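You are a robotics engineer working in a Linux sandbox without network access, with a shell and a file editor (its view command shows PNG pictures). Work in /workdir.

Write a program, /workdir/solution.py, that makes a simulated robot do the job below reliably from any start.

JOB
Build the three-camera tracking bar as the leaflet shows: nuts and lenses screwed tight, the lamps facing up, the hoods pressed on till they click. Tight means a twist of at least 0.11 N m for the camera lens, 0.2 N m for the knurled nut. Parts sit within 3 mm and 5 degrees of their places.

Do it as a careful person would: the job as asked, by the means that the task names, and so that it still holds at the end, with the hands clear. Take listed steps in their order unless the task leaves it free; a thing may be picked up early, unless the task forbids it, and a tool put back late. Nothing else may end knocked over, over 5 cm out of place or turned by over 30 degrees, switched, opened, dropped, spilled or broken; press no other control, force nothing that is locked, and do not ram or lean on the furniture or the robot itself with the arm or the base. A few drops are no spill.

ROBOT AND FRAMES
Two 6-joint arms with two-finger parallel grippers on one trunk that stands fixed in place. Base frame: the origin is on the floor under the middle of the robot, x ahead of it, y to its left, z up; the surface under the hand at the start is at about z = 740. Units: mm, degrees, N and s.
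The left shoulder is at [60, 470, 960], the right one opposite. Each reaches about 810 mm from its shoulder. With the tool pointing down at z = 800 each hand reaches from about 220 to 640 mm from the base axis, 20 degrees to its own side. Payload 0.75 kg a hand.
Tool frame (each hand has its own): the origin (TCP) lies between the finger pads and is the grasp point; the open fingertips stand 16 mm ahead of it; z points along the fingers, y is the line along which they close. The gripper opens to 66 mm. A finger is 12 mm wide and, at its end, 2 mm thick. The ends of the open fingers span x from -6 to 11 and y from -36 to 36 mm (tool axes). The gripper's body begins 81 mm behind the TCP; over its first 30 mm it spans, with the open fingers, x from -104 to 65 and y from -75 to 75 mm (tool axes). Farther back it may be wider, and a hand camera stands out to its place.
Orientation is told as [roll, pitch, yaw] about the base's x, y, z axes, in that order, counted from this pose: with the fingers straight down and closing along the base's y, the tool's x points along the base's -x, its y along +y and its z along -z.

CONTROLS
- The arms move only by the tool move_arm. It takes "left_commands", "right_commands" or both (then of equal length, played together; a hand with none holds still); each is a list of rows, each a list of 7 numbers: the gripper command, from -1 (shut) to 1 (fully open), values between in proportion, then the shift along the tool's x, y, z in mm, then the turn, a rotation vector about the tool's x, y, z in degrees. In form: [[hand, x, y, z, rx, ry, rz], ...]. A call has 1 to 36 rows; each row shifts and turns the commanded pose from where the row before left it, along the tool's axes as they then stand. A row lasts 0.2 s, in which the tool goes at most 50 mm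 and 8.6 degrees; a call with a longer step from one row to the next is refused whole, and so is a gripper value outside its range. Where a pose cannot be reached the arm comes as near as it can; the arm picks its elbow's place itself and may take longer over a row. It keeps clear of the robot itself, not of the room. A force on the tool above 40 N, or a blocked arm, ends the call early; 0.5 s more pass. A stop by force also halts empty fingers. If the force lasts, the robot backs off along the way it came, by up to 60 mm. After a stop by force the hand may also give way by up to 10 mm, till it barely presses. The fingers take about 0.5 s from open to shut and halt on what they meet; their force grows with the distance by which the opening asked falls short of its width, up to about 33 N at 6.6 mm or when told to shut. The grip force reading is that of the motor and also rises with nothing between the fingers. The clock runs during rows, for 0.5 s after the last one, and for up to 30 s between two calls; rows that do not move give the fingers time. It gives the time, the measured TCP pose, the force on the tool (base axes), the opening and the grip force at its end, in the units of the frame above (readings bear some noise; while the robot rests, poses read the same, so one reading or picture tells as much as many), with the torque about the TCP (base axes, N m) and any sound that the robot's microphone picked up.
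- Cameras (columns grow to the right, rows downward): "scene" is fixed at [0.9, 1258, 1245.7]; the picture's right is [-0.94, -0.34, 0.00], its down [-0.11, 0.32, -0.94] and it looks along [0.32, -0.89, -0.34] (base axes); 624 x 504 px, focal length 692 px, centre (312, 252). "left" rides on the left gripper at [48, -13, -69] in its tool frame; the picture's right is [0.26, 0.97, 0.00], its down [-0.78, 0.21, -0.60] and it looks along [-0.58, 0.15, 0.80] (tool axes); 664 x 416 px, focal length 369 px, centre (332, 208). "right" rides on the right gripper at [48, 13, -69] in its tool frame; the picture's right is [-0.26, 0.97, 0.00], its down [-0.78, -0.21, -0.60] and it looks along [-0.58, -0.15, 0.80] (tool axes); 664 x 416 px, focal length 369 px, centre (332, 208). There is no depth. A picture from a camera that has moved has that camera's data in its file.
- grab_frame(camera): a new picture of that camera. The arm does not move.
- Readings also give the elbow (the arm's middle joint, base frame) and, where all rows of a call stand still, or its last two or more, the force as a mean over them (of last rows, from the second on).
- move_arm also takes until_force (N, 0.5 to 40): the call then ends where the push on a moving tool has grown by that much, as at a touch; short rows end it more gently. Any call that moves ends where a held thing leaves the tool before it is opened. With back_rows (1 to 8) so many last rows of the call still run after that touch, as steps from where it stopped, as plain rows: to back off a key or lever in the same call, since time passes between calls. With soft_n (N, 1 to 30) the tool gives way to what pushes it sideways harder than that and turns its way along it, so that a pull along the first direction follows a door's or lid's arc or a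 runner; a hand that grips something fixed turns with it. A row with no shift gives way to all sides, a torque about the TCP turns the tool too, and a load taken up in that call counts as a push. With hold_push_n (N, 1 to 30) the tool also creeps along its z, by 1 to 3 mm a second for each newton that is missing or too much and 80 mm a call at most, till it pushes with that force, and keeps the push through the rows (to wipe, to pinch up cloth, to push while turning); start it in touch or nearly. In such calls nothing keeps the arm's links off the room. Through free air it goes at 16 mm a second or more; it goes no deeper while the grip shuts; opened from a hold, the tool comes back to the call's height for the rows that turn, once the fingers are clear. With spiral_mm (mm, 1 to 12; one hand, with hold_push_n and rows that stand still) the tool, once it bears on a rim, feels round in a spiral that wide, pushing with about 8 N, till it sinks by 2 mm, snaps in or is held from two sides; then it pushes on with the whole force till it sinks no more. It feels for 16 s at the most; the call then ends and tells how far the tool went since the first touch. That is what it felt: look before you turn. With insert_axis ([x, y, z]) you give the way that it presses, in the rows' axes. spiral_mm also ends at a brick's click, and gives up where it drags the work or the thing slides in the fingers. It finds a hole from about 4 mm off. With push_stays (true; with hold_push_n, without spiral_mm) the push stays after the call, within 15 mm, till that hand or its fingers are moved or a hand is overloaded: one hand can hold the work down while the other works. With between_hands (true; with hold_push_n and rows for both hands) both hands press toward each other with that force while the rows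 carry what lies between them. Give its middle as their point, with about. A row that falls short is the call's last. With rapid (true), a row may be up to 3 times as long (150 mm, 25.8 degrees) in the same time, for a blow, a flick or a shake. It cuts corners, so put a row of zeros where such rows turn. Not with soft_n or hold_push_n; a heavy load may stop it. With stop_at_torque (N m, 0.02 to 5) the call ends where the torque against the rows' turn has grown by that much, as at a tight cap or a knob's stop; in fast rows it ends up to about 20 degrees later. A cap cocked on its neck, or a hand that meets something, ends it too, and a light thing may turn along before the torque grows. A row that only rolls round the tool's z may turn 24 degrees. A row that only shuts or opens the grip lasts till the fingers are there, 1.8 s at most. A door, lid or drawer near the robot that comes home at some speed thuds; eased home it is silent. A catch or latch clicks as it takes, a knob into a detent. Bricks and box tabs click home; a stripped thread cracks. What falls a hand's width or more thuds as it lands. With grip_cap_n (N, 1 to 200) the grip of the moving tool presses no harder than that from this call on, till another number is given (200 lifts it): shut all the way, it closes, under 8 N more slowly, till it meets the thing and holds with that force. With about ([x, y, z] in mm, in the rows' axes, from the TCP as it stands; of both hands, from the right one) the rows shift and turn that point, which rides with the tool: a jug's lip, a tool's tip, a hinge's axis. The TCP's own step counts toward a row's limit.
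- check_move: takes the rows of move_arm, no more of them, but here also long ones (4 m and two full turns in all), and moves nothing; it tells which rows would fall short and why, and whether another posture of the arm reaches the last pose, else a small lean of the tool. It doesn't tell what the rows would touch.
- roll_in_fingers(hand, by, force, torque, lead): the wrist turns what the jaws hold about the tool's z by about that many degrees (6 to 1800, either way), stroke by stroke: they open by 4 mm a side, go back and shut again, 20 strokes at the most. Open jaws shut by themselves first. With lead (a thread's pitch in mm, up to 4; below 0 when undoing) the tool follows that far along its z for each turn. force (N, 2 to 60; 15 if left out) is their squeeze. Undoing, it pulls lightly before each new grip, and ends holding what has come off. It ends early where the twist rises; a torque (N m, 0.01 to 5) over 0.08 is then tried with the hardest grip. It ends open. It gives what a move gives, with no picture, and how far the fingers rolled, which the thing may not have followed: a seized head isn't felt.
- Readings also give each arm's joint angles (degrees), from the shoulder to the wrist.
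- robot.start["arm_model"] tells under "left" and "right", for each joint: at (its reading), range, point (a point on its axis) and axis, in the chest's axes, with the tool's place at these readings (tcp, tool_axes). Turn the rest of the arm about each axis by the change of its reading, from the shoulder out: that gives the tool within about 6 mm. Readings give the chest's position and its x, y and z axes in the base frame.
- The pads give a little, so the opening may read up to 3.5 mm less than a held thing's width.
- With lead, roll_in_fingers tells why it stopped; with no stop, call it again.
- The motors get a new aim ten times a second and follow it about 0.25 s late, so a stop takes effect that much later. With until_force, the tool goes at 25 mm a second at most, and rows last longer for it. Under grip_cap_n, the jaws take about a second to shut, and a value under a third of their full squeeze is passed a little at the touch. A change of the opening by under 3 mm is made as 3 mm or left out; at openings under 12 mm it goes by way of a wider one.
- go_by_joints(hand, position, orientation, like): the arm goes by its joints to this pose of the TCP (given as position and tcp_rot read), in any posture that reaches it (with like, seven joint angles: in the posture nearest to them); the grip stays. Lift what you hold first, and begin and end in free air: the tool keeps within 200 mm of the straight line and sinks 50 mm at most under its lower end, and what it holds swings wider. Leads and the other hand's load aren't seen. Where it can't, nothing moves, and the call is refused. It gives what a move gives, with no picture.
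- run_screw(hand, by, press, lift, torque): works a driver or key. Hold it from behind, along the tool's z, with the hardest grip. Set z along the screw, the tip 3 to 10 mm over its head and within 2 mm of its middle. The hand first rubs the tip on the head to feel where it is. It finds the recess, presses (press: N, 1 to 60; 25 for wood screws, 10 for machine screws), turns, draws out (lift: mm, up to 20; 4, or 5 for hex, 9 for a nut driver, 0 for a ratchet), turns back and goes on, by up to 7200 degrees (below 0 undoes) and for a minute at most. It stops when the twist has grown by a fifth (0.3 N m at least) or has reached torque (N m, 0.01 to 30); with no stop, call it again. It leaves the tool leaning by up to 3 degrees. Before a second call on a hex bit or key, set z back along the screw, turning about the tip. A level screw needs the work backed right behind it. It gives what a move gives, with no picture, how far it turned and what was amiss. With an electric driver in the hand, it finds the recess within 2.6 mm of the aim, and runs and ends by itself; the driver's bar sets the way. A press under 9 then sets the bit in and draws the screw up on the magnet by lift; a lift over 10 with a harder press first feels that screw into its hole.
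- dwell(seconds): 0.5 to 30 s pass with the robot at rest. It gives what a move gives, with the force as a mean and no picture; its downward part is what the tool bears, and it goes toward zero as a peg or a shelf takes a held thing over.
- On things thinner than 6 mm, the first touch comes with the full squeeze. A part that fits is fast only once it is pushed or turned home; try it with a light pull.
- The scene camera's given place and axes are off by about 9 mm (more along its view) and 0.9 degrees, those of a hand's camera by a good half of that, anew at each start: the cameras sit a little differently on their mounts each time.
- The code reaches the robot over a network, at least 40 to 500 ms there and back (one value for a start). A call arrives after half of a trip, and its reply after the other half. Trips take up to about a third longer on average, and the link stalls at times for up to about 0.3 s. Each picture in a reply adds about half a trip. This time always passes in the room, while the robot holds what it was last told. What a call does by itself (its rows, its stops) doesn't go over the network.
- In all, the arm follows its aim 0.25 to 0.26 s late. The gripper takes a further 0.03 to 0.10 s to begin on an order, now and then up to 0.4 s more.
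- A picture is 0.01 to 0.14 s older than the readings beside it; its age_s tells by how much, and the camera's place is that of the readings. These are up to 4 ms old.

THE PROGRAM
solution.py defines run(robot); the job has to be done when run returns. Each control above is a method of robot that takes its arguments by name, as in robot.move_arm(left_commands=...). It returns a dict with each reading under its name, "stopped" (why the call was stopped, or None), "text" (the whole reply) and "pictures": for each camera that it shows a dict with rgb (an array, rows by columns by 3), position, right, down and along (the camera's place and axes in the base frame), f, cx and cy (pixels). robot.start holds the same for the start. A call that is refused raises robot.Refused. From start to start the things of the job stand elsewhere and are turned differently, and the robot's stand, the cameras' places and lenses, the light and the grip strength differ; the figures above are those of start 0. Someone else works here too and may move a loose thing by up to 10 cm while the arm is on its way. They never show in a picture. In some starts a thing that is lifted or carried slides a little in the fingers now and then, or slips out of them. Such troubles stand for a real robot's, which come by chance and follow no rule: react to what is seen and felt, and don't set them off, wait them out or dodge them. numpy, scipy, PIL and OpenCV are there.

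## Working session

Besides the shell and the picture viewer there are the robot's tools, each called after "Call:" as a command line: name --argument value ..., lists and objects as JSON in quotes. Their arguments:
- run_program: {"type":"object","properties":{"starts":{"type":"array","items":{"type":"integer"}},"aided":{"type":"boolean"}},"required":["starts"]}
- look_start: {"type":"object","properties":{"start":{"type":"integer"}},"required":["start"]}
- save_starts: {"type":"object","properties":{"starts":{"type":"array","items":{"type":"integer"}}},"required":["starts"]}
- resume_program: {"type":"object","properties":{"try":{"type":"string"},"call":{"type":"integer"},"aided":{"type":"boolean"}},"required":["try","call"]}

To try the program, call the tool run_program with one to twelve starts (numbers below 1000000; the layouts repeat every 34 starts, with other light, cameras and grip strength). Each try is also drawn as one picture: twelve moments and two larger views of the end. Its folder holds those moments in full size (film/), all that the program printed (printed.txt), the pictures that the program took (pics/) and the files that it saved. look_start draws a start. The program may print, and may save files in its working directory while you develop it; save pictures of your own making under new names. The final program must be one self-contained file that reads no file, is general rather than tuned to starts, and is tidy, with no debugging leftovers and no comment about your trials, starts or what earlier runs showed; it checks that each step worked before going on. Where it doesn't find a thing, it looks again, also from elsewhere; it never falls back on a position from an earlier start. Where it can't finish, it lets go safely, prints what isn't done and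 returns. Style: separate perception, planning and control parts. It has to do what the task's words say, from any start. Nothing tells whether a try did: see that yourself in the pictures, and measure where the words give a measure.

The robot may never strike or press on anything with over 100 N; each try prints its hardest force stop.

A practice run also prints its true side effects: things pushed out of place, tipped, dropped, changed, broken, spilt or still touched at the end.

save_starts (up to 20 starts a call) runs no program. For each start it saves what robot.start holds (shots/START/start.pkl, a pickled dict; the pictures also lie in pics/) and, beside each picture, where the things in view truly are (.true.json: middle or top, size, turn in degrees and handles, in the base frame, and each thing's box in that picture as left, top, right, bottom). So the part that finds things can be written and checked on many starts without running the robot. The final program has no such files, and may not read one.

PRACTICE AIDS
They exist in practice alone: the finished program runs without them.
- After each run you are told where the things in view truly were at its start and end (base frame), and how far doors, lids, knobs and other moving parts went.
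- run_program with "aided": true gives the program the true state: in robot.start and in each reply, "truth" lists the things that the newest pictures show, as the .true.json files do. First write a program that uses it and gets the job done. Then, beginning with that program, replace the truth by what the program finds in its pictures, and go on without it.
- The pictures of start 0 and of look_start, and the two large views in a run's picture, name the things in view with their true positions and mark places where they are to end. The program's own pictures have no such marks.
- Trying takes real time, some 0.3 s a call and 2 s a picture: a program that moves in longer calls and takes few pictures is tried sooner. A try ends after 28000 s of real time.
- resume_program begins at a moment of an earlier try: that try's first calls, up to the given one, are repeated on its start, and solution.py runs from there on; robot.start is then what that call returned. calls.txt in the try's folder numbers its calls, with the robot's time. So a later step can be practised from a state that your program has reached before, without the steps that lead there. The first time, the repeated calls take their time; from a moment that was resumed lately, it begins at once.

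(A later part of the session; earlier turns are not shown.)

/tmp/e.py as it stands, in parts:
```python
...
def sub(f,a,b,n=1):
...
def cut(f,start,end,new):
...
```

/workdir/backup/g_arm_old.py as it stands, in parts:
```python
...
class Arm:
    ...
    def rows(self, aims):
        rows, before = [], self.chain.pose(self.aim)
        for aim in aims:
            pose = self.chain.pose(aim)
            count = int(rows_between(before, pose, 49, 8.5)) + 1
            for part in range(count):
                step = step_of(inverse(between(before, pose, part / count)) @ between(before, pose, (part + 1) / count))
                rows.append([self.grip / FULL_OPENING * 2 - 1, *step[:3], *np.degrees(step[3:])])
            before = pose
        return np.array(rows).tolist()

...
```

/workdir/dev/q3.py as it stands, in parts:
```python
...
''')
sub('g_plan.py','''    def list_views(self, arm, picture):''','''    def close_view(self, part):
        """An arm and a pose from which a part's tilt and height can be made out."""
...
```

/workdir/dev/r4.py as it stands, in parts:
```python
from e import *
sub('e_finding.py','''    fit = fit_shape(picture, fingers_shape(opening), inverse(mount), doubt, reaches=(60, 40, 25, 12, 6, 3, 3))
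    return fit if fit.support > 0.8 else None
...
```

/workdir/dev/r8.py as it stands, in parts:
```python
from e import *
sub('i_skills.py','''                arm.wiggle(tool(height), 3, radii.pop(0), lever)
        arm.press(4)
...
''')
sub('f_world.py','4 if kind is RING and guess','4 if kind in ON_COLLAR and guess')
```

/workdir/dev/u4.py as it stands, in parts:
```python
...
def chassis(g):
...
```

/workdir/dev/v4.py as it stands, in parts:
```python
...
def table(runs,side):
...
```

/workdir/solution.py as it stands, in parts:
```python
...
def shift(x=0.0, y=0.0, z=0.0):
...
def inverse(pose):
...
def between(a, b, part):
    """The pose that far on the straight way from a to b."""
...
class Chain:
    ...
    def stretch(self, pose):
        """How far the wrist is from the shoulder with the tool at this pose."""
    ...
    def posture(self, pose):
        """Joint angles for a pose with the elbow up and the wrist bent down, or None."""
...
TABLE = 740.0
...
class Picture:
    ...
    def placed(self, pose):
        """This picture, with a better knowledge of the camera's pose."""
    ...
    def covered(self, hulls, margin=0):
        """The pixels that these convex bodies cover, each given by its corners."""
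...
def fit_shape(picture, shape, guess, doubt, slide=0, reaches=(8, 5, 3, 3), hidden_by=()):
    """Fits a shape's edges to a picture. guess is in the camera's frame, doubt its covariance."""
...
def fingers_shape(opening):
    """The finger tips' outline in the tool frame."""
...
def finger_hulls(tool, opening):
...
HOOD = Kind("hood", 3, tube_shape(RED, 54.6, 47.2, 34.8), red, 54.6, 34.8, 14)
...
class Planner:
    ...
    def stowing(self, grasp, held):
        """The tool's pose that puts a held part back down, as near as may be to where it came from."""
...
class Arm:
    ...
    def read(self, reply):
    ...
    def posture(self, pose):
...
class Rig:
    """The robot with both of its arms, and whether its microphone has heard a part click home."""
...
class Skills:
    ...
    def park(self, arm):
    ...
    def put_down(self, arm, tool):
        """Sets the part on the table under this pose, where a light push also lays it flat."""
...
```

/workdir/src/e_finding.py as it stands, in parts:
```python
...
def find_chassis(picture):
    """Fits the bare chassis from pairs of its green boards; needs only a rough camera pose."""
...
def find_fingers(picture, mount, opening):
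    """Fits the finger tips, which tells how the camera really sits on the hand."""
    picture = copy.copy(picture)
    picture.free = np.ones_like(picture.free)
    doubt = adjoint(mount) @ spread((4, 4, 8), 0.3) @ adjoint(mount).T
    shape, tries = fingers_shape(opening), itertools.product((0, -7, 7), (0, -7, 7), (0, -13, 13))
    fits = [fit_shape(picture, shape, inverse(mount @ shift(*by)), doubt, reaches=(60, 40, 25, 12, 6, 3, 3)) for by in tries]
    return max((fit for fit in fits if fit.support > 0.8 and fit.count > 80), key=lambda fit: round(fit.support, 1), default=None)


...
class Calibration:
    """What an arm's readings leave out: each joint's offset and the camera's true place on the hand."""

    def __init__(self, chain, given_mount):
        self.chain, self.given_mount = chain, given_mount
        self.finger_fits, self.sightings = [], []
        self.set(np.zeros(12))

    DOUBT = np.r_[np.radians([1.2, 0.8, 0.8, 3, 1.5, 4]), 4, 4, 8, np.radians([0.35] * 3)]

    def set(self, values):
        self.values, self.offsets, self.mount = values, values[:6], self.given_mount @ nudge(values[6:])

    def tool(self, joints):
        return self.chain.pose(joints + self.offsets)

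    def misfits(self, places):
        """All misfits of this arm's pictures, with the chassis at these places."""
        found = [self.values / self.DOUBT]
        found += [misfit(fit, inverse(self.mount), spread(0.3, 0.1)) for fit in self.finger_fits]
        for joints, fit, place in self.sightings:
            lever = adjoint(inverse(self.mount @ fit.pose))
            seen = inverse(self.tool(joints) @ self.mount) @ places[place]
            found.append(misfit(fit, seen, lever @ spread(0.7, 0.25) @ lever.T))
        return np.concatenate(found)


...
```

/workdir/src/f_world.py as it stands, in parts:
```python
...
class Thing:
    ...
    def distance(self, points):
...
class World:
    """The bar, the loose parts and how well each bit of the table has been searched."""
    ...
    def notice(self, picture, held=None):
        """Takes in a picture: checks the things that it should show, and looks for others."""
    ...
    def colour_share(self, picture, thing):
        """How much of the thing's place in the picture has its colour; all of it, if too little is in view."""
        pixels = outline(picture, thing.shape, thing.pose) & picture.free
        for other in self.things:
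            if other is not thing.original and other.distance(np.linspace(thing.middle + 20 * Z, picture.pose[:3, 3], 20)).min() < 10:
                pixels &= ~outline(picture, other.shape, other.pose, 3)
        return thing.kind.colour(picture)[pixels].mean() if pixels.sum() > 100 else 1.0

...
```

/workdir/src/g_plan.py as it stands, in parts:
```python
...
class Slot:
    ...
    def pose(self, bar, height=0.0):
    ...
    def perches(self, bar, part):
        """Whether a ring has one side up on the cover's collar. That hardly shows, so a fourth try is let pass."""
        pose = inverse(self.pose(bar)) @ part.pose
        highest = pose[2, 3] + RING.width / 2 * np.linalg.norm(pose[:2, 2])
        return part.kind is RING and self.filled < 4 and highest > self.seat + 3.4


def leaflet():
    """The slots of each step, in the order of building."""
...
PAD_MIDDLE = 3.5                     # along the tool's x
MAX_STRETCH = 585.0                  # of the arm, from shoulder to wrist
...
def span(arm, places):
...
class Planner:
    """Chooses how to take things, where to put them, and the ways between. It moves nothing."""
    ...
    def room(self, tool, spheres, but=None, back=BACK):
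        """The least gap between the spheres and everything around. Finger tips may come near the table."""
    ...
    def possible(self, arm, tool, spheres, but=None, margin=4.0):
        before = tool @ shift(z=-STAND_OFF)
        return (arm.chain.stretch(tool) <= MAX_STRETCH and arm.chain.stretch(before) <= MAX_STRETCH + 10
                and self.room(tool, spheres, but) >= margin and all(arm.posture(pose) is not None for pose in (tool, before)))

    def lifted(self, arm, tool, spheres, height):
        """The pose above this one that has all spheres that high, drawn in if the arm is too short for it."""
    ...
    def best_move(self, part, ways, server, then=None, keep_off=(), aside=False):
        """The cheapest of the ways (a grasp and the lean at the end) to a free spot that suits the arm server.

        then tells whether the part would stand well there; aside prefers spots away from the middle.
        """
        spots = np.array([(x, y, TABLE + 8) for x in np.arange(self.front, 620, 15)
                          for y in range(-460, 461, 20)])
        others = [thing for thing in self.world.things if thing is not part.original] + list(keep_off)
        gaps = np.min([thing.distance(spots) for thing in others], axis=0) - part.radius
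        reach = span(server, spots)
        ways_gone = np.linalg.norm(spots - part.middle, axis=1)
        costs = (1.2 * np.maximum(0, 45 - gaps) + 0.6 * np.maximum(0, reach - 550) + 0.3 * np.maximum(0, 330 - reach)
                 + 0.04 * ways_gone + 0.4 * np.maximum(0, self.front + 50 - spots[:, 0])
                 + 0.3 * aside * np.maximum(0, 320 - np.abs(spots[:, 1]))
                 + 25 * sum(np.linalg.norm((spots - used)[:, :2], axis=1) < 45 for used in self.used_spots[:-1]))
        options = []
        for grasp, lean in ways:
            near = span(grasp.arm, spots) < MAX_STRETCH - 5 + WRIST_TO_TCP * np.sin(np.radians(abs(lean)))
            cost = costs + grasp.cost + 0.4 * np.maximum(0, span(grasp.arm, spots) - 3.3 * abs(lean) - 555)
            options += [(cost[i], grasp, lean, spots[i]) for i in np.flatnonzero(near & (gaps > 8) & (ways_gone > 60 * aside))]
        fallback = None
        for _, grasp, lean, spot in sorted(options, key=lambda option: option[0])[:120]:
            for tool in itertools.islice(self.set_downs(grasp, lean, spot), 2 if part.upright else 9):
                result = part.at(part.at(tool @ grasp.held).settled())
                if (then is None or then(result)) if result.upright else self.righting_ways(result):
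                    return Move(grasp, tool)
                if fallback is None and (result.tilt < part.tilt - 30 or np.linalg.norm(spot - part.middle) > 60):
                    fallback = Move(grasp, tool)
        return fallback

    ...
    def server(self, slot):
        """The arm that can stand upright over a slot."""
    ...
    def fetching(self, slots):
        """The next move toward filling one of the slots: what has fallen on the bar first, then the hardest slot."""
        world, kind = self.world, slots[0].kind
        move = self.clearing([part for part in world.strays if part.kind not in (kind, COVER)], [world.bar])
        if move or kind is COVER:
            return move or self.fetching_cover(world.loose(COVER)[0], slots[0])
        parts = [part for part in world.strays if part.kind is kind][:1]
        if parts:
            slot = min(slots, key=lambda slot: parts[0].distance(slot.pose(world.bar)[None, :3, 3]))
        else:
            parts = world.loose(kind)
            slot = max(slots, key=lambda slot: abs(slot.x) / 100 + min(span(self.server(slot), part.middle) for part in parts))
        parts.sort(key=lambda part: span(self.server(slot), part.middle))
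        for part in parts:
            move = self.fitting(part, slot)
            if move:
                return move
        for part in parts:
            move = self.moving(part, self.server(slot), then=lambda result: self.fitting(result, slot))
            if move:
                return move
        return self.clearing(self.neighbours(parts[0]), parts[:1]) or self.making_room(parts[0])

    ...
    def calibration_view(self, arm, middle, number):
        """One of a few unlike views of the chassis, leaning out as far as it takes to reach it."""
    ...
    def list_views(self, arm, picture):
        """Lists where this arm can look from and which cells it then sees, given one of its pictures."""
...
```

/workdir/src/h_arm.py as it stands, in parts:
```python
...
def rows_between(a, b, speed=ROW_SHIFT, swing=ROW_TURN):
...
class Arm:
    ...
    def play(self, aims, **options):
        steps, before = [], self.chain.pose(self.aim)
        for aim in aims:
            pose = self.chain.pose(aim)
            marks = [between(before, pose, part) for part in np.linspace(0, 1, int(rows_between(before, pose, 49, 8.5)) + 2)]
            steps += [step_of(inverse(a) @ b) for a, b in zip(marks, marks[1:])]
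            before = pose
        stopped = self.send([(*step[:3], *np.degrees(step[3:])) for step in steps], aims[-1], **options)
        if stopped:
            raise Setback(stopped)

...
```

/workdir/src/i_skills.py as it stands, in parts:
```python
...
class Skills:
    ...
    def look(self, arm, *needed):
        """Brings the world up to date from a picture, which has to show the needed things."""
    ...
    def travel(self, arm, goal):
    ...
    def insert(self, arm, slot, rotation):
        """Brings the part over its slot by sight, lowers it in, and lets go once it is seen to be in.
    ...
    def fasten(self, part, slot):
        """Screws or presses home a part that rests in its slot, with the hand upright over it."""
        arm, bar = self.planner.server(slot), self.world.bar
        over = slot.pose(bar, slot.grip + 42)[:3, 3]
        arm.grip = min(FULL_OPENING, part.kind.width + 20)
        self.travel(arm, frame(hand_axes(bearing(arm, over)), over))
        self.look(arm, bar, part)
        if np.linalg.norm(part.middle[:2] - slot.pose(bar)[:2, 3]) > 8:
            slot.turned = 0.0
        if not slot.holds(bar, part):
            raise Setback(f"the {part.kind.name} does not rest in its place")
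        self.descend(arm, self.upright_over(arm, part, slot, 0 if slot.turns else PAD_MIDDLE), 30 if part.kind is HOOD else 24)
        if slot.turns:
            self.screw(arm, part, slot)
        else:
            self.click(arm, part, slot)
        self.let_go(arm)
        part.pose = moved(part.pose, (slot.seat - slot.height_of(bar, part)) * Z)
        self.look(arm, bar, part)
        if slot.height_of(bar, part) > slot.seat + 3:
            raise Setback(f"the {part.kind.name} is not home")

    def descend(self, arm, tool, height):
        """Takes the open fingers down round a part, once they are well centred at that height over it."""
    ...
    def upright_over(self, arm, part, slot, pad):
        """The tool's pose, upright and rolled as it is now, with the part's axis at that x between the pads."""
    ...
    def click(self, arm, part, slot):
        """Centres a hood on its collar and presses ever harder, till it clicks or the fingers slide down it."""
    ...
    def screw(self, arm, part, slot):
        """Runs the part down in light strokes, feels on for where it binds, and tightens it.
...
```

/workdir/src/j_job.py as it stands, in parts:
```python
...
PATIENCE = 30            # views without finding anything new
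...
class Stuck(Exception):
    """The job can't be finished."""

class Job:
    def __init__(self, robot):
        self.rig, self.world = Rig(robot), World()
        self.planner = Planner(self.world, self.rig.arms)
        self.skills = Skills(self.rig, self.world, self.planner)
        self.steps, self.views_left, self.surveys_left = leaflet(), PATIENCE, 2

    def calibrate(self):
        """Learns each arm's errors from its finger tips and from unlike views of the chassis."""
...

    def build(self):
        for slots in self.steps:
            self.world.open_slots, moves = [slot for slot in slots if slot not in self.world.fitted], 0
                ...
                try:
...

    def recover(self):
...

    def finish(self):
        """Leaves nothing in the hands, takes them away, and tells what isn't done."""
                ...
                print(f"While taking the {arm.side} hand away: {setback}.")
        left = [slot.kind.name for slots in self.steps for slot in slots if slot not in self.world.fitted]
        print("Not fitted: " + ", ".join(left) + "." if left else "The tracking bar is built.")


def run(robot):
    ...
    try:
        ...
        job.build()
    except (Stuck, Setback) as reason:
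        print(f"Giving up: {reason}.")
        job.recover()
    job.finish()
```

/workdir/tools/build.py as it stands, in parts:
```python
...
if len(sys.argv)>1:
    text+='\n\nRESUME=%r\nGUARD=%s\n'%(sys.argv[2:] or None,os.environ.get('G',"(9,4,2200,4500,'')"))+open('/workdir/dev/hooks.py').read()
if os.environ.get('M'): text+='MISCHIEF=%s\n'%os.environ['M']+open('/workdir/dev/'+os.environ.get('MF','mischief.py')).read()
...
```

```bash
cd /workdir && cat dev/e.py && cat > /tmp/ed.py <<'EOF'
import sys; sys.path.insert(0,'/workdir/dev')
from e import *
sub('e_finding.py','''    shape, tries = fingers_shape(opening), itertools.product((0, -7, 7), (0, -7, 7), (0, -13, 13))
    fits = [fit_shape(picture, shape, inverse(mount @ shift(*by)), doubt, reaches=(60, 40, 25, 12, 6, 3, 3)) for by in tries]
    return max((fit for fit in fits if fit.support > 0.8 and fit.count > 80), key=lambda fit: round(fit.support, 1), default=None)
''','''    shape = fingers_shape(opening)
    fits = [fit_shape(picture, shape, inverse(mount @ shift(*by)), doubt, reaches=(60, 40, 25, 12, 6, 3, 3))
            for by in itertools.product((0, -7, 7), (0, -7, 7), (0, -13, 13))]
    fits = [fit for fit in fits if fit.support > 0.8 and fit.count > 80]
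    return max(fits, key=lambda fit: round(fit.support, 1), default=None)
''')
sub('e_finding.py','''    """What an arm's readings leave out: each joint's offset and the camera's true place on the hand."""

    def __init__(self, chain, given_mount):
        self.chain, self.given_mount = chain, given_mount
        self.finger_fits, self.sightings = [], []
        self.set(np.zeros(12))

    DOUBT = np.r_[np.radians([1.2, 0.8, 0.8, 3, 1.5, 4]), 4, 4, 8, np.radians([0.35] * 3)]
''','''    """What an arm's readings leave out: each joint's offset and the camera's true place on the hand."""

    DOUBT = np.r_[np.radians([1.2, 0.8, 0.8, 3, 1.5, 4]), 4, 4, 8, np.radians([0.35] * 3)]

    def __init__(self, chain, given_mount):
        self.chain, self.given_mount = chain, given_mount
        self.finger_fits, self.sightings = [], []
        self.set(np.zeros(12))
''')
sub('f_world.py','''        for other in self.things:
            if other is not thing.original and other.distance(np.linspace(thing.middle + 20 * Z, picture.pose[:3, 3], 20)).min() < 10:
''','''        line = np.linspace(thing.middle + 20 * Z, picture.pose[:3, 3], 20)
        for other in self.things:
            if other is not thing.original and other.distance(line).min() < 10:
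''')
sub('g_plan.py','''        return (arm.chain.stretch(tool) <= MAX_STRETCH and arm.chain.stretch(before) <= MAX_STRETCH + 10
                and self.room(tool, spheres, but) >= margin and all(arm.posture(pose) is not None for pose in (tool, before)))
''','''        return (arm.chain.stretch(tool) <= MAX_STRETCH and arm.chain.stretch(before) <= MAX_STRETCH + 10
                and self.room(tool, spheres, but) >= margin
                and all(arm.posture(pose) is not None for pose in (tool, before)))
''')
sub('g_plan.py','''            options += [(cost[i], grasp, lean, spots[i]) for i in np.flatnonzero(near & (gaps > 8) & (ways_gone > 60 * aside))]
''','''            options += [(cost[i], grasp, lean, spots[i])
                        for i in np.flatnonzero(near & (gaps > 8) & (ways_gone > 60 * aside))]
''')
sub('g_plan.py','''            slot = max(slots, key=lambda slot: abs(slot.x) / 100 + min(span(self.server(slot), part.middle) for part in parts))
''','''            places = np.array([part.middle for part in parts])
            slot = max(slots, key=lambda slot: abs(slot.x) / 100 + span(self.server(slot), places).min())
''')
sub('g_plan.py','''Whether a ring has one side up on the cover's collar. That hardly shows, so a fourth try is let pass.''','''Whether a ring has one side up on the cover's collar. Sight may err here, so it is put in four times at most.''')
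sub('i_skills.py','''        self.descend(arm, self.upright_over(arm, part, slot, 0 if slot.turns else PAD_MIDDLE), 30 if part.kind is HOOD else 24)
        if slot.turns:
            self.screw(arm, part, slot)
        else:
            self.click(arm, part, slot)
''','''        if slot.turns:
            self.descend(arm, self.upright_over(arm, part, slot, 0), 24)
            self.screw(arm, part, slot)
        else:
            self.descend(arm, self.upright_over(arm, part, slot, PAD_MIDDLE), 30)
            self.click(arm, part, slot)
''')
s=open('/workdir/src/j_job.py').read()
a=s.index('class Job:'); b=s.index('    def build(self):')
s=s[:a]+'''class Calibrator:
    """Learns each arm's errors from its finger tips and from unlike views of the chassis."""

    def __init__(self, planner, skills):
        self.planner, self.skills = planner, skills
        self.middle, self.moves = None, 0        # where the chassis was seen last, and how often it has been moved
        self.kept = []                           # each picture with its arm and joint angles

    def run(self):
        """Calibrates the arms, and returns the pictures taken for it with their true places."""
        for arm in self.planner.arms:
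            self.survey(arm)
        calibrate([arm.calibration for arm in self.planner.arms])
        return [picture.placed(arm.calibration.tool(joints) @ arm.calibration.mount) for arm, joints, picture in self.kept]

    def survey(self, arm):
        sightings = arm.calibration.sightings
        for number in range(15):
            if number >= 5 and len(sightings) >= 4:
                break
            guess = np.array([490, (0, 180, -180)[number % 3], TABLE + 10])
            tool = self.planner.calibration_view(arm, guess if self.middle is None else self.middle,
                                                 number % 5 if sightings else 4 * (number % 2))
            if tool is not None:
                try:
                    self.skills.travel(arm, tool)
                except Setback as setback:
                    print(f"Looking from here instead: {setback}.")
                self.learn(arm, arm.look())
        if not (sightings and arm.calibration.finger_fits):
            raise Stuck(f"the {arm.side} camera finds no chassis")
        self.planner.list_views(arm, self.kept[-1][2])

    def learn(self, arm, picture):
        calibration = arm.calibration
        if len(calibration.finger_fits) < 3:
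            calibration.finger_fits += filter(None, [find_fingers(picture, calibration.given_mount, arm.opening)])
            calibrate([calibration])
            picture.free = ~picture.placed(arm.pose @ calibration.mount).covered(finger_hulls(arm.pose, arm.opening), 5)
        fit = find_chassis(picture)
        if fit and fit.count > 250:
            seen = (picture.pose @ fit.pose)[:3, 3] + 10 * Z
            self.moves += bool(calibration.sightings and np.linalg.norm(seen - self.middle) > 30)
            calibration.sightings.append((arm.joints, fit, self.moves))
            calibrate([calibration])
            self.middle = (arm.pose @ calibration.mount @ fit.pose)[:3, 3] + 10 * Z
        self.kept.append((arm, arm.joints, picture))


class Job:
    """Works through the leaflet's steps, and chooses each move from the state of the table."""

    def __init__(self, robot):
        self.rig, self.world = Rig(robot), World()
        self.planner = Planner(self.world, self.rig.arms)
        self.skills = Skills(self.rig, self.world, self.planner)
        self.steps, self.views_left, self.surveys_left = leaflet(), PATIENCE, 2

    def calibrate(self):
        for picture in Calibrator(self.planner, self.skills).run():
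            self.world.notice(picture)

'''+s[b:]
s=s.replace('''    except (Stuck, Setback) as reason:
        print(f"Giving up: {reason}.")
''','''    except Exception as reason:          # whatever ends the job early, the hands have to end empty and clear
        print(f"Giving up: {reason}.")
''')
open('/workdir/src/j_job.py','w').write(s)
EOF
python /tmp/ed.py && awk 'length>124{print FILENAME": "FNR": "length}' src/*.py; python tools/build.py; python -m pyflakes solution.py 2>&1 | head; cat tools/build.py
```

```text
import re
def sub(f,a,b,n=1):
    p='/workdir/src/'+f;s=open(p).read();assert s.count(a)>=1,(f,a[:60]);assert n!=1 or s.count(a)==1,(f,a[:60],s.count(a));open(p,'w').write(s.replace(a,b))
def cut(f,start,end,new):
    p='/workdir/src/'+f;s=open(p).read();i=s.index(start);j=s.index(end,i) if end else len(s);open(p,'w').write(s[:i]+new+s[j:])
src/h_arm.py: 119: 125
2578 lines
python3.13: No module named pyflakes
"python tools/build.py [dev [RUN CALL]] -> solution.py"
import glob,os,re,sys
HEAD=open('/workdir/src/head.txt').read()
parts=[]
for f in sorted(glob.glob('/workdir/src/[a-z]_*.py')):
    lines=[l for l in open(f).read().split('\n') if not re.match(r'(from \S+ import|import) ',l)]
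    parts.append('\n'.join(lines).strip('\n'))
text=HEAD+'\n\n'+'\n\n\n'.join(parts)+'\n'
if len(sys.argv)>1:
    text+='\n\nRESUME=%r\nGUARD=%s\n'%(sys.argv[2:] or None,os.environ.get('G',"(9,4,2200,4500,'')"))+open('/workdir/dev/hooks.py').read()
if os.environ.get('M'): text+='MISCHIEF=%s\n'%os.environ['M']+open('/workdir/dev/'+os.environ.get('MF','mischief.py')).read()
open('/workdir/solution.py','w').write(text);compile(text,'solution.py','exec');print(text.count('\n'),'lines')
```

```bash
cd /workdir && cat src/c_vision.py
```

```text
from a_geometry import *
# ======================================================================================
# Perception: pictures, edge models and their fitting
# ======================================================================================

TABLE = 740.0
TABLE_NEAR, TABLE_FAR, TABLE_SIDE = 225.0, 790.0, 640.0    # the part of the table where things may lie

# What changes across an edge. Glass is bluer or darker than what is around it, black less blue or darker.
RED, GREEN, BLUE, LIGHT, ANY, GLASS, BLACK = range(7)
CUE_STEP = np.array([0.10, 0.06, 0.05, 0.22, 0.10, 0.05, 0.05])    # a clear change of each cue
FAINT = 1

# When an edge counts: on the near or far half of a circle, or in a view from above, from not above, or from under it.
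ALWAYS, NEAR, FAR = (0, 0, 0), (1, 0, 0), (-1, 0, 0)
STEEP, SHALLOW, UNDER = (0, 1, 0.45), (0, -1, -0.45), (0, -1, 0.45)


def outside(excess):
    """Signed distance to a solid, from how far points lie beyond each pair of its faces."""
    return np.linalg.norm(np.maximum(excess, 0), axis=1) + np.minimum(excess.max(1), 0)


class Box:
    def __init__(self, size, bottom, top, at=(0.0, 0.0)):
        half = np.broadcast_to(size, 2) / 2
        self.low = np.r_[np.subtract(at, half), bottom]
        self.high = np.r_[np.add(at, half), top]

    def shifted(self, by):
        return Box((self.high - self.low)[:2], self.low[2] + by[2], self.high[2] + by[2],
                   (self.high + self.low)[:2] / 2 + by[:2])

    def span(self, eye, rays):
        """Where each ray from the eye enters and leaves, in lengths of the ray."""
        rays = np.where(np.abs(rays) < 1e-9, 1e-9, rays)
        a, b = (self.low - eye) / rays, (self.high - eye) / rays
        return np.minimum(a, b).max(1), np.maximum(a, b).min(1)

    def corners(self):
        return np.array(list(itertools.product(*zip(self.low, self.high))))

    def distance(self, points):
        return outside(np.maximum(self.low - points, points - self.high))


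class Cylinder:
    def __init__(self, diameter, bottom, top, at=(0.0, 0.0)):
        self.radius, self.bottom, self.top, self.at = diameter / 2, bottom, top, np.array(at, float)

    def shifted(self, by):
        return Cylinder(2 * self.radius, self.bottom + by[2], self.top + by[2], self.at + by[:2])

    def span(self, eye, rays):
        offset, flat = eye[:2] - self.at, rays[:, :2]
        a, b = np.maximum((flat ** 2).sum(1), 1e-12), flat @ offset
        root = b * b - a * (offset @ offset - self.radius ** 2)
        width = np.sqrt(np.maximum(root, 0))
        rise = np.where(np.abs(rays[:, 2]) < 1e-9, 1e-9, rays[:, 2])
        low, high = (self.bottom - eye[2]) / rise, (self.top - eye[2]) / rise
        enter = np.maximum((-b - width) / a, np.minimum(low, high))
        leave = np.minimum((-b + width) / a, np.maximum(low, high))
        return enter, np.where(root > 0, leave, enter - 1)

    def corners(self):
        return np.array([np.r_[self.at, z] + self.radius * level(angle)
                         for angle in range(0, 360, 30) for z in (self.bottom, self.top)])

    def distance(self, points):
        return outside(np.c_[np.linalg.norm(points[:, :2] - self.at, axis=1) - self.radius,
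                             np.maximum(self.bottom - points[:, 2], points[:, 2] - self.top)])


class Shape:
    """A part as the cameras see it: solids that hide things, and points along its edges.

    Each edge point has a tangent, a direction to its inner side, and two cues: one for when it
    is seen against the part itself and one for when it is on the outline. A cue is (channel, sign of
    the inner side), with FAINT added if the edge may not show at all, or None where it is of no use.
    A point with a facing (a direction and a least cosine) counts only from that side.
    play is how far it may shift in its place on the bar.
    """

    def __init__(self, outline, play=0.0):
        self.outline, self.play, self.looseness = outline, play, 0.0
        self.solids, self.barrels = [], []
        self.points, self.tangents, self.inwards = np.zeros((3, 0, 3))
        self.cues, self.facings = np.zeros((0, 2, 3), int), np.zeros((0, 4))

    def solid(self, body, *holes):
        self.solids.append((body, holes))

    def include(self, other, by):
        """Adds another shape, shifted from this one's origin."""
        self.solids += [(body.shifted(by), [hole.shifted(by) for hole in holes]) for body, holes in other.solids]
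        self.barrels += [(radius, at + by[:2], heights + by[2], cues) for radius, at, heights, cues in other.barrels]
        self._add(other.points + by, other.tangents, other.inwards, other.cues, other.facings)
        self.looseness = max(self.looseness, other.play)

    def _cues(self, cue, outline, count):
        cues = cue, self.outline if outline == "same" else outline
        return np.tile([(*(cue or (-1, 0)), 0)[:3] for cue in cues], (count, 1, 1))

    def _add(self, points, tangents, inwards, cues, facings):
        self.points = np.vstack([self.points, points])
        self.tangents = np.vstack([self.tangents, np.broadcast_to(tangents, points.shape)])
        self.inwards = np.vstack([self.inwards, np.broadcast_to(inwards, points.shape)])
        self.facings = np.vstack([self.facings, np.broadcast_to(facings, (len(points), 4))])
        self.cues = np.vstack([self.cues, cues])

    def line(self, a, b, inward, cue=None, outline="same", gap=2.5, only=ALWAYS):
        a, b = np.array(a, float), np.array(b, float)
        count = max(2, round(np.linalg.norm(b - a) / gap))
        part = (np.arange(count)[:, None] + 0.5) / count
        self._add(a + part * (b - a), unit(b - a), unit(inward), self._cues(cue, outline, count), (0, 0, *only[1:]))

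    def rectangle(self, size, z, cue=None, at=(0, 0), slope=0.0, corner=1.0, **options):
        half, middle = np.broadcast_to(size, 2) / 2, np.r_[at, z]
        for out, along, reach, length in ((X, Y, *half), (Y, X, *half[::-1])):
            for side in (-1, 1):
                mid, arm = middle + side * reach * out, (length - corner) * along
                self.line(mid - arm, mid + arm, slope * Z - side * out, cue, **options)

    def uprights(self, size, bottom, top, cue=None, **options):
        half = np.broadcast_to(size, 2) / 2
        for sx, sy in ((1, 1), (1, -1), (-1, 1), (-1, -1)):
            x, y = half * (sx, sy)
            self.line((x, y, bottom), (x, y, top), (-sx, -sy, 0), cue, **options)

    def circle(self, diameter, z, cue=None, at=(0, 0), slope=0.0, outline="same", count=40, hole=False, only=ALWAYS):
        angle = np.arange(count) * 2 * np.pi / count
        out = np.c_[np.cos(angle), np.sin(angle), np.zeros(count)]
        self._add(np.r_[at, z] + out * diameter / 2, np.cross(Z, out), unit(slope * Z + (out if hole else -out)),
                  self._cues(cue, outline, count), np.c_[only[0] * out + only[1] * Z, np.full(count, only[2])])

    def barrel(self, diameter, bottom, top, cue=None, at=(0, 0), outline="same", count=8):
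        heights = bottom + (np.arange(count) + 0.5) / count * (top - bottom)
        self.barrels.append((diameter / 2, np.array(at, float), heights, self._cues(cue, outline, count)))

    def blocks(self, eye, rays, before=np.inf):
        """Which rays from the eye (in the part's frame) meet it before that length."""
        blocked = np.zeros(len(rays), bool)
        for body, holes in self.solids:
            enter, leave = body.span(eye, rays)
            enter, leave = np.maximum(enter, 0), np.minimum(leave, before)
            hit = leave > enter
            for hole in holes if hit.any() else ():
                hole_enter, hole_leave = hole.span(eye, rays)
                hit &= ~((hole_enter <= enter + 1e-6) & (hole_leave >= leave - 1e-6))
            blocked |= hit
        return blocked

    def distance(self, points):
        return np.min([body.distance(points) for body, _ in self.solids], axis=0)

    def depth(self, points):
        """How far points lie inside its material."""
        return np.max([np.min([-body.distance(points)] + [hole.distance(points) for hole in holes], axis=0)
                       for body, holes in self.solids], axis=0)

    def lowest(self, pose):
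        return min(carry(pose, body.corners())[:, 2].min() for body, _ in self.solids)

    def seen_from(self, eye):
        """The visible edge points: (points, tangents, inward directions, cues)."""
        faced = (unit(eye - self.points) * self.facings[:, :3]).sum(1) >= self.facings[:, 3]
        lists = [[values[faced]] for values in (self.points, self.tangents, self.inwards, self.cues)]
        for radius, at, heights, cues in self.barrels:
            offset = eye[:2] - at
            distance = np.linalg.norm(offset)
            for side in (-1, 1) if distance > 1.05 * radius else ():
                out = level(heading(offset) + side * np.degrees(np.arccos(radius / distance)))
                points = np.r_[at, 0] + radius * out + heights[:, None] * Z
                for collected, new in zip(lists, (points, Z + 0 * points, 0 * points - out, cues)):
                    collected.append(new)
        points, tangents, inwards, cues = map(np.vstack, lists)
        rays = points - eye
        across = unit(np.cross(rays, tangents))
        across *= np.sign((across * inwards).sum(1, keepdims=True) + 1e-9)
        short = 1 - 0.4 / np.linalg.norm(rays, axis=1)
        visible = ~self.blocks(eye, rays - 0.1 * across, short)
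        on_outline = ~self.blocks(eye, rays - 0.6 * across)
        cues = np.where(on_outline[:, None], cues[:, 1], cues[:, 0])
        keep = visible & (cues[:, 0] >= 0)
        return points[keep], tangents[keep], across[keep], cues[keep]


def over_table(points, margin=0.0):
    x, y = points[..., 0], points[..., 1]
    return (x > TABLE_NEAR + margin) & (x < TABLE_FAR - margin) & (np.abs(y) < TABLE_SIDE - margin)


def grown(mask, margin):
    return cv2.dilate(mask.astype(np.uint8), cv2.getStructuringElement(cv2.MORPH_ELLIPSE, (2 * margin + 1,) * 2)) > 0


def camera_pose(shot):
    return frame(nearest_rotation(np.array([shot["right"], shot["down"], shot["along"]], float).T), shot["position"])


class Picture:
    """One picture of a hand camera, in colours relative to the table's, and the camera's true pose."""

    def __init__(self, shot, pose, hulls=()):
        """hulls are the corners, in the base frame, of things that ride along in front of the camera."""
        self.f, self.centre = shot["f"], np.array([shot["cx"], shot["cy"]]) - 0.5
        self.height, self.width = shot["rgb"].shape[:2]
        self.pose = pose
        self.free = ~self.covered(hulls, 5)
        self.colour = cv2.GaussianBlur(np.float32(shot["rgb"] / self.table_colour(shot["rgb"])), (0, 0), 0.8)
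        self.layers = self.colour @ np.float32([(1, -0.5, -0.5), (-0.5, 1, -0.5), (-0.5, -0.5, 1), (1, 1, 1)]).T
        self.light = self.layers[..., LIGHT] / 3
        self.tints = self.layers[..., :3].transpose(2, 0, 1) / (3 * self.light + 0.25)

    def placed(self, pose):
        """This picture, with a better knowledge of the camera's pose."""
        self.pose = pose
        return self

    def table_colour(self, rgb):
        """The colour of the bare table: the largest light area where the table should be."""
        rows, columns = np.mgrid[:self.height:4, :self.width:4].reshape(2, -1)
        free = self.free[rows, columns]
        placed = free & over_table(self.on_plane(np.c_[columns, rows], TABLE), 100)
        pixels = rgb[rows, columns][placed if placed.sum() > 500 else free] + 1.0
        return np.median(pixels[pixels[:, 1] > 0.75 * np.percentile(pixels[:, 1], 93)], axis=0)

    def covered(self, hulls, margin=0):
        """The pixels that these convex bodies cover, each given by its corners."""
        mask = np.zeros((self.height, self.width), np.uint8)
        for hull in hulls:
            corners = carry(inverse(self.pose), hull)
            near, far = corners[corners[:, 2] < 3], corners[corners[:, 2] >= 3]
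            cuts = [a + (b - a) * (3 - a[2]) / (b[2] - a[2]) for a in near for b in far]
            if len(far):
                pixels = self.pixels(np.vstack([far] + cuts)).round().astype(np.int32)
                cv2.fillConvexPoly(mask, cv2.convexHull(pixels), 1)
        return grown(mask, margin)

    def on_plane(self, pixels, z):
        """Where the rays through these pixels meet a level plane."""
        rays = self.rays(pixels) @ self.pose[:3, :3].T
        return self.pose[:3, 3] + rays * (z - self.pose[2, 3]) / np.minimum(rays[..., 2:], -1e-3)

    def pixels_of(self, points):
        return self.pixels(carry(inverse(self.pose), points))

    def pixels(self, points):
        """Pixels of points given in the camera's frame."""
        return points[..., :2] / np.maximum(points[..., 2:], 1e-3) * self.f + self.centre

    def rays(self, pixels):
        pixels = np.asarray(pixels, float)
        return np.concatenate([(pixels - self.centre) / self.f, np.ones_like(pixels[..., :1])], -1)

    def usable(self, pixels):
        column, row = np.round(pixels).astype(int).T
        inside = (column >= 3) & (column < self.width - 3) & (row >= 3) & (row < self.height - 3)
        return inside & self.free[row.clip(0, self.height - 1), column.clip(0, self.width - 1)]

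    def sample(self, pixels):
        pixels = pixels.astype(np.float32)
        return cv2.remap(self.layers, pixels[..., 0], pixels[..., 1], cv2.INTER_LINEAR, borderMode=cv2.BORDER_REPLICATE)


class Edges:
    """The edges of a shape as they fall in a picture, with the shape at a pose in the camera's frame."""

    def __init__(self, picture, shape, pose, hidden_by=()):
        points, tangents, inwards, cues = shape.seen_from(inverse(pose)[:3, 3])
        seen = carry(pose, points)
        pixels = picture.pixels(seen)
        keep = (seen[:, 2] > 20) & picture.usable(pixels.clip(-9, 9999))
        for other, other_pose in hidden_by:
            back = inverse(other_pose)
            keep &= ~other.blocks(back[:3, 3], seen @ back[:3, :3].T, 0.99)
        along = unit(picture.pixels(carry(pose, points + 0.1 * tangents)) - pixels)
        inner = picture.pixels(carry(pose, points + 0.1 * inwards)) - pixels
        normals = along[:, ::-1] * (1, -1)
        normals *= np.sign((normals * inner).sum(1, keepdims=True) + 1e-12)
        self.picture, self.points, self.pixels = picture, points[keep], pixels[keep]
        self.normals, (self.channels, self.signs, self.faint) = normals[keep], cues[keep].T
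        self.share, self.pixels_per_mm = keep.sum() / max(len(keep), 1), picture.f / seen[keep, 2]

    def strengths(self, reach):
        """How clear an edge of the right kind is at each whole pixel along each normal."""
        steps = np.arange(-reach - 1, reach + 2)
        line = self.pixels[:, None] + steps[None, :, None] * self.normals[:, None]
        side = self.normals[:, None, ::-1] * (1, -1)
        profiles = sum(self.picture.sample(line + k * side) for k in (-1.2, 0, 1.2)).transpose(2, 0, 1) / 3
        brightness = ndimage.uniform_filter1d(profiles[LIGHT], 15, axis=1, mode="nearest")[:, 1:-1] + 0.25
        slopes = (profiles[..., 2:] - profiles[..., :-2]) / brightness
        mixed = np.sqrt(9 * (slopes[:3] ** 2).sum(0) + slopes[3] ** 2)
        glass, black = np.maximum([slopes[BLUE], -slopes[BLUE]], -0.3 * slopes[LIGHT])
        slopes = np.concatenate([slopes, [mixed, glass, black]])[self.channels, np.arange(len(line))]
        return slopes * (self.signs / CUE_STEP[self.channels])[:, None]

    def match(self, reach):
        """Offset along each normal to the likeliest edge, and that edge's strength."""
        strength = self.strengths(reach + 1)
        left, mid, right = strength[:, :-2], strength[:, 1:-1], strength[:, 2:]
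        steps = np.arange(-reach, reach + 1)
        merit = np.where((mid >= left) & (mid > right), np.sqrt(mid.clip(0, 3)), 0)
        best = (merit * np.exp(-(steps / reach) ** 2)).argmax(1)
        left, mid, right, merit = (a[np.arange(len(best)), best] for a in (left, mid, right, merit))
        offsets = steps[best] + ((left - right) / np.minimum(left - 2 * mid + right, -1e-6) / 2).clip(-0.5, 0.5)
        open_view = self.picture.usable(self.pixels + offsets[:, None] * self.normals)
        return offsets, merit ** 2 * open_view

    def best_slide(self, reach, step=2):
        """The shift in the picture, up to reach pixels, at which most edges fall on edges."""
        strength = ndimage.maximum_filter1d(self.strengths(int(1.42 * reach) + 2).clip(0, 1), step + 1, axis=1)
        steps = np.arange(-reach, reach + 1, step)
        slides = np.stack(np.meshgrid(steps, steps), -1).reshape(-1, 2)
        index = np.round(self.normals @ slides.T).astype(int) + strength.shape[1] // 2
        merit = np.take_along_axis(strength, index, 1).mean(0)
        return slides[(merit * (1 - 0.1 * (slides ** 2).sum(1) / reach ** 2)).argmax()]

    def jacobian(self, pose):
        """Where the points fall along their normals at this pose, and how a step of it moves them."""
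        seen = carry(pose, self.points)
        offsets = ((self.picture.pixels(seen) - self.pixels) * self.normals).sum(1)
        slope = np.c_[self.normals, -(self.normals * seen[:, :2]).sum(1) / seen[:, 2]]
        slope = (slope * self.picture.f / seen[:, 2:]) @ pose[:3, :3]
        return offsets, np.hstack([slope, np.cross(self.points, slope)])


class Fit:
    """A shape's fitted pose. Of its edge points, count (a share of all) are in view, and support agree.

    For a long thing, ends tells how well each point in view on its ends agrees, and lengthwise
    how much of what agrees would move in the picture if it slid along its length.
    """

    def __init__(self, pose, information=None, support=0.0, count=0, share=0.0, ends=(), lengthwise=0.0):
        self.pose, self.support, self.count, self.share = pose, support, count, share
        self.ends, self.lengthwise = ends, lengthwise
        self.information = np.zeros((6, 6)) if information is None else information


def fit_shape(picture, shape, guess, doubt, slide=0, reaches=(8, 5, 3, 3), hidden_by=()):
    """Fits a shape's edges to a picture. guess is in the camera's frame, doubt its covariance."""
    pose, prior = guess, np.linalg.inv(doubt)
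    for round_, reach in enumerate(((slide,) if slide else ()) + tuple(reaches)):
        edges = Edges(picture, shape, pose, hidden_by)
        if len(edges.points) < 12:
            return Fit(guess)
        if slide and round_ == 0:
            wanted, clear = edges.normals @ edges.best_slide(slide), np.ones(len(edges.points))
        else:
            wanted, clear = edges.match(reach)
        trust = clear.clip(0, 1) * (clear > 0.2) * min(1.0, 60 / len(clear))
        for scale in (reach, reach / 2, reach / 3, reach / 4):
            offsets, jacobian = edges.jacobian(pose)
            miss = wanted - offsets
            weights = trust / (1 + (miss / np.maximum(scale, shape.looseness * edges.pixels_per_mm)) ** 2) ** 2
            information = jacobian.T @ (jacobian * weights[:, None])
            pull = jacobian.T @ (weights * miss) + prior @ step_of(inverse(pose) @ guess)
            pose = pose @ nudge(np.linalg.solve(information + prior, pull))
    near = np.abs(wanted - edges.jacobian(pose)[0]) < np.maximum(1.3, (0.45 + 0.7 * shape.looseness) * edges.pixels_per_mm)
    shown = (2 * clear).clip(0, 1)
    count = np.where(edges.faint, shown, 1).sum()
    ends = (near * shown)[(np.abs(edges.points[:, 0]) > 204.5) & (edges.faint == 0)]
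    return Fit(pose, information, float(near @ shown / max(count, 12)), count, edges.share, ends,
               near * shown @ np.abs(jacobian[:, 0]))
```

```bash
cd /workdir && cat > /tmp/ed.py <<'EOF'
import sys; sys.path.insert(0,'/workdir/dev')
from e import *
sub('h_arm.py','''            marks = [between(before, pose, part) for part in np.linspace(0, 1, int(rows_between(before, pose, 49, 8.5)) + 2)]
''','''            count = int(rows_between(before, pose, 49, 8.5)) + 1
            marks = [between(before, pose, part) for part in np.linspace(0, 1, count + 1)]
''')
cut('j_job.py','    def finish(self):','        left = [slot.kind.name','''    def withdraw(self, arm):
        """Sets down what a hand holds, and takes the hand away from the work."""
        for _ in range(3):
            try:
                if arm.load:
                    self.skills.put_down(arm, self.planner.stowing(self.skills.grasp, arm.held))
                return self.skills.park(arm)
            except Setback as setback:
                print(f"While taking the {arm.side} hand away: {setback}.")
                self.recover()

    def finish(self):
        """Leaves the hands empty and clear, and tells what isn't done."""
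        for arm in self.rig.arms:
            self.withdraw(arm)
''')
EOF
python /tmp/ed.py; mkdir -p backup/c14b; cp src/*.py src/head.txt backup/c14b/; G="(14,7,2600,9000,'')" python tools/build.py dev; grep -n "^RESUME" solution.py; tail -32 src/j_job.py
```

```text
2727 lines
2588:RESUME=None
        self.surveys_left -= 1
        for part in list(self.world.parts):
            self.world.lose(part)

    def withdraw(self, arm):
        """Sets down what a hand holds, and takes the hand away from the work."""
        for _ in range(3):
            try:
                if arm.load:
                    self.skills.put_down(arm, self.planner.stowing(self.skills.grasp, arm.held))
                return self.skills.park(arm)
            except Setback as setback:
                print(f"While taking the {arm.side} hand away: {setback}.")
                self.recover()

    def finish(self):
        """Leaves the hands empty and clear, and tells what isn't done."""
        for arm in self.rig.arms:
            self.withdraw(arm)
        left = [slot.kind.name for slots in self.steps for slot in slots if slot not in self.world.fitted]
        print("Not fitted: " + ", ".join(left) + "." if left else "The tracking bar is built.")


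def run(robot):
    job = Job(robot)
    try:
        job.calibrate()
        job.build()
    except Exception as reason:          # whatever ends the job early, the hands have to end empty and clear
        print(f"Giving up: {reason}.")
        job.recover()
    job.finish()
```

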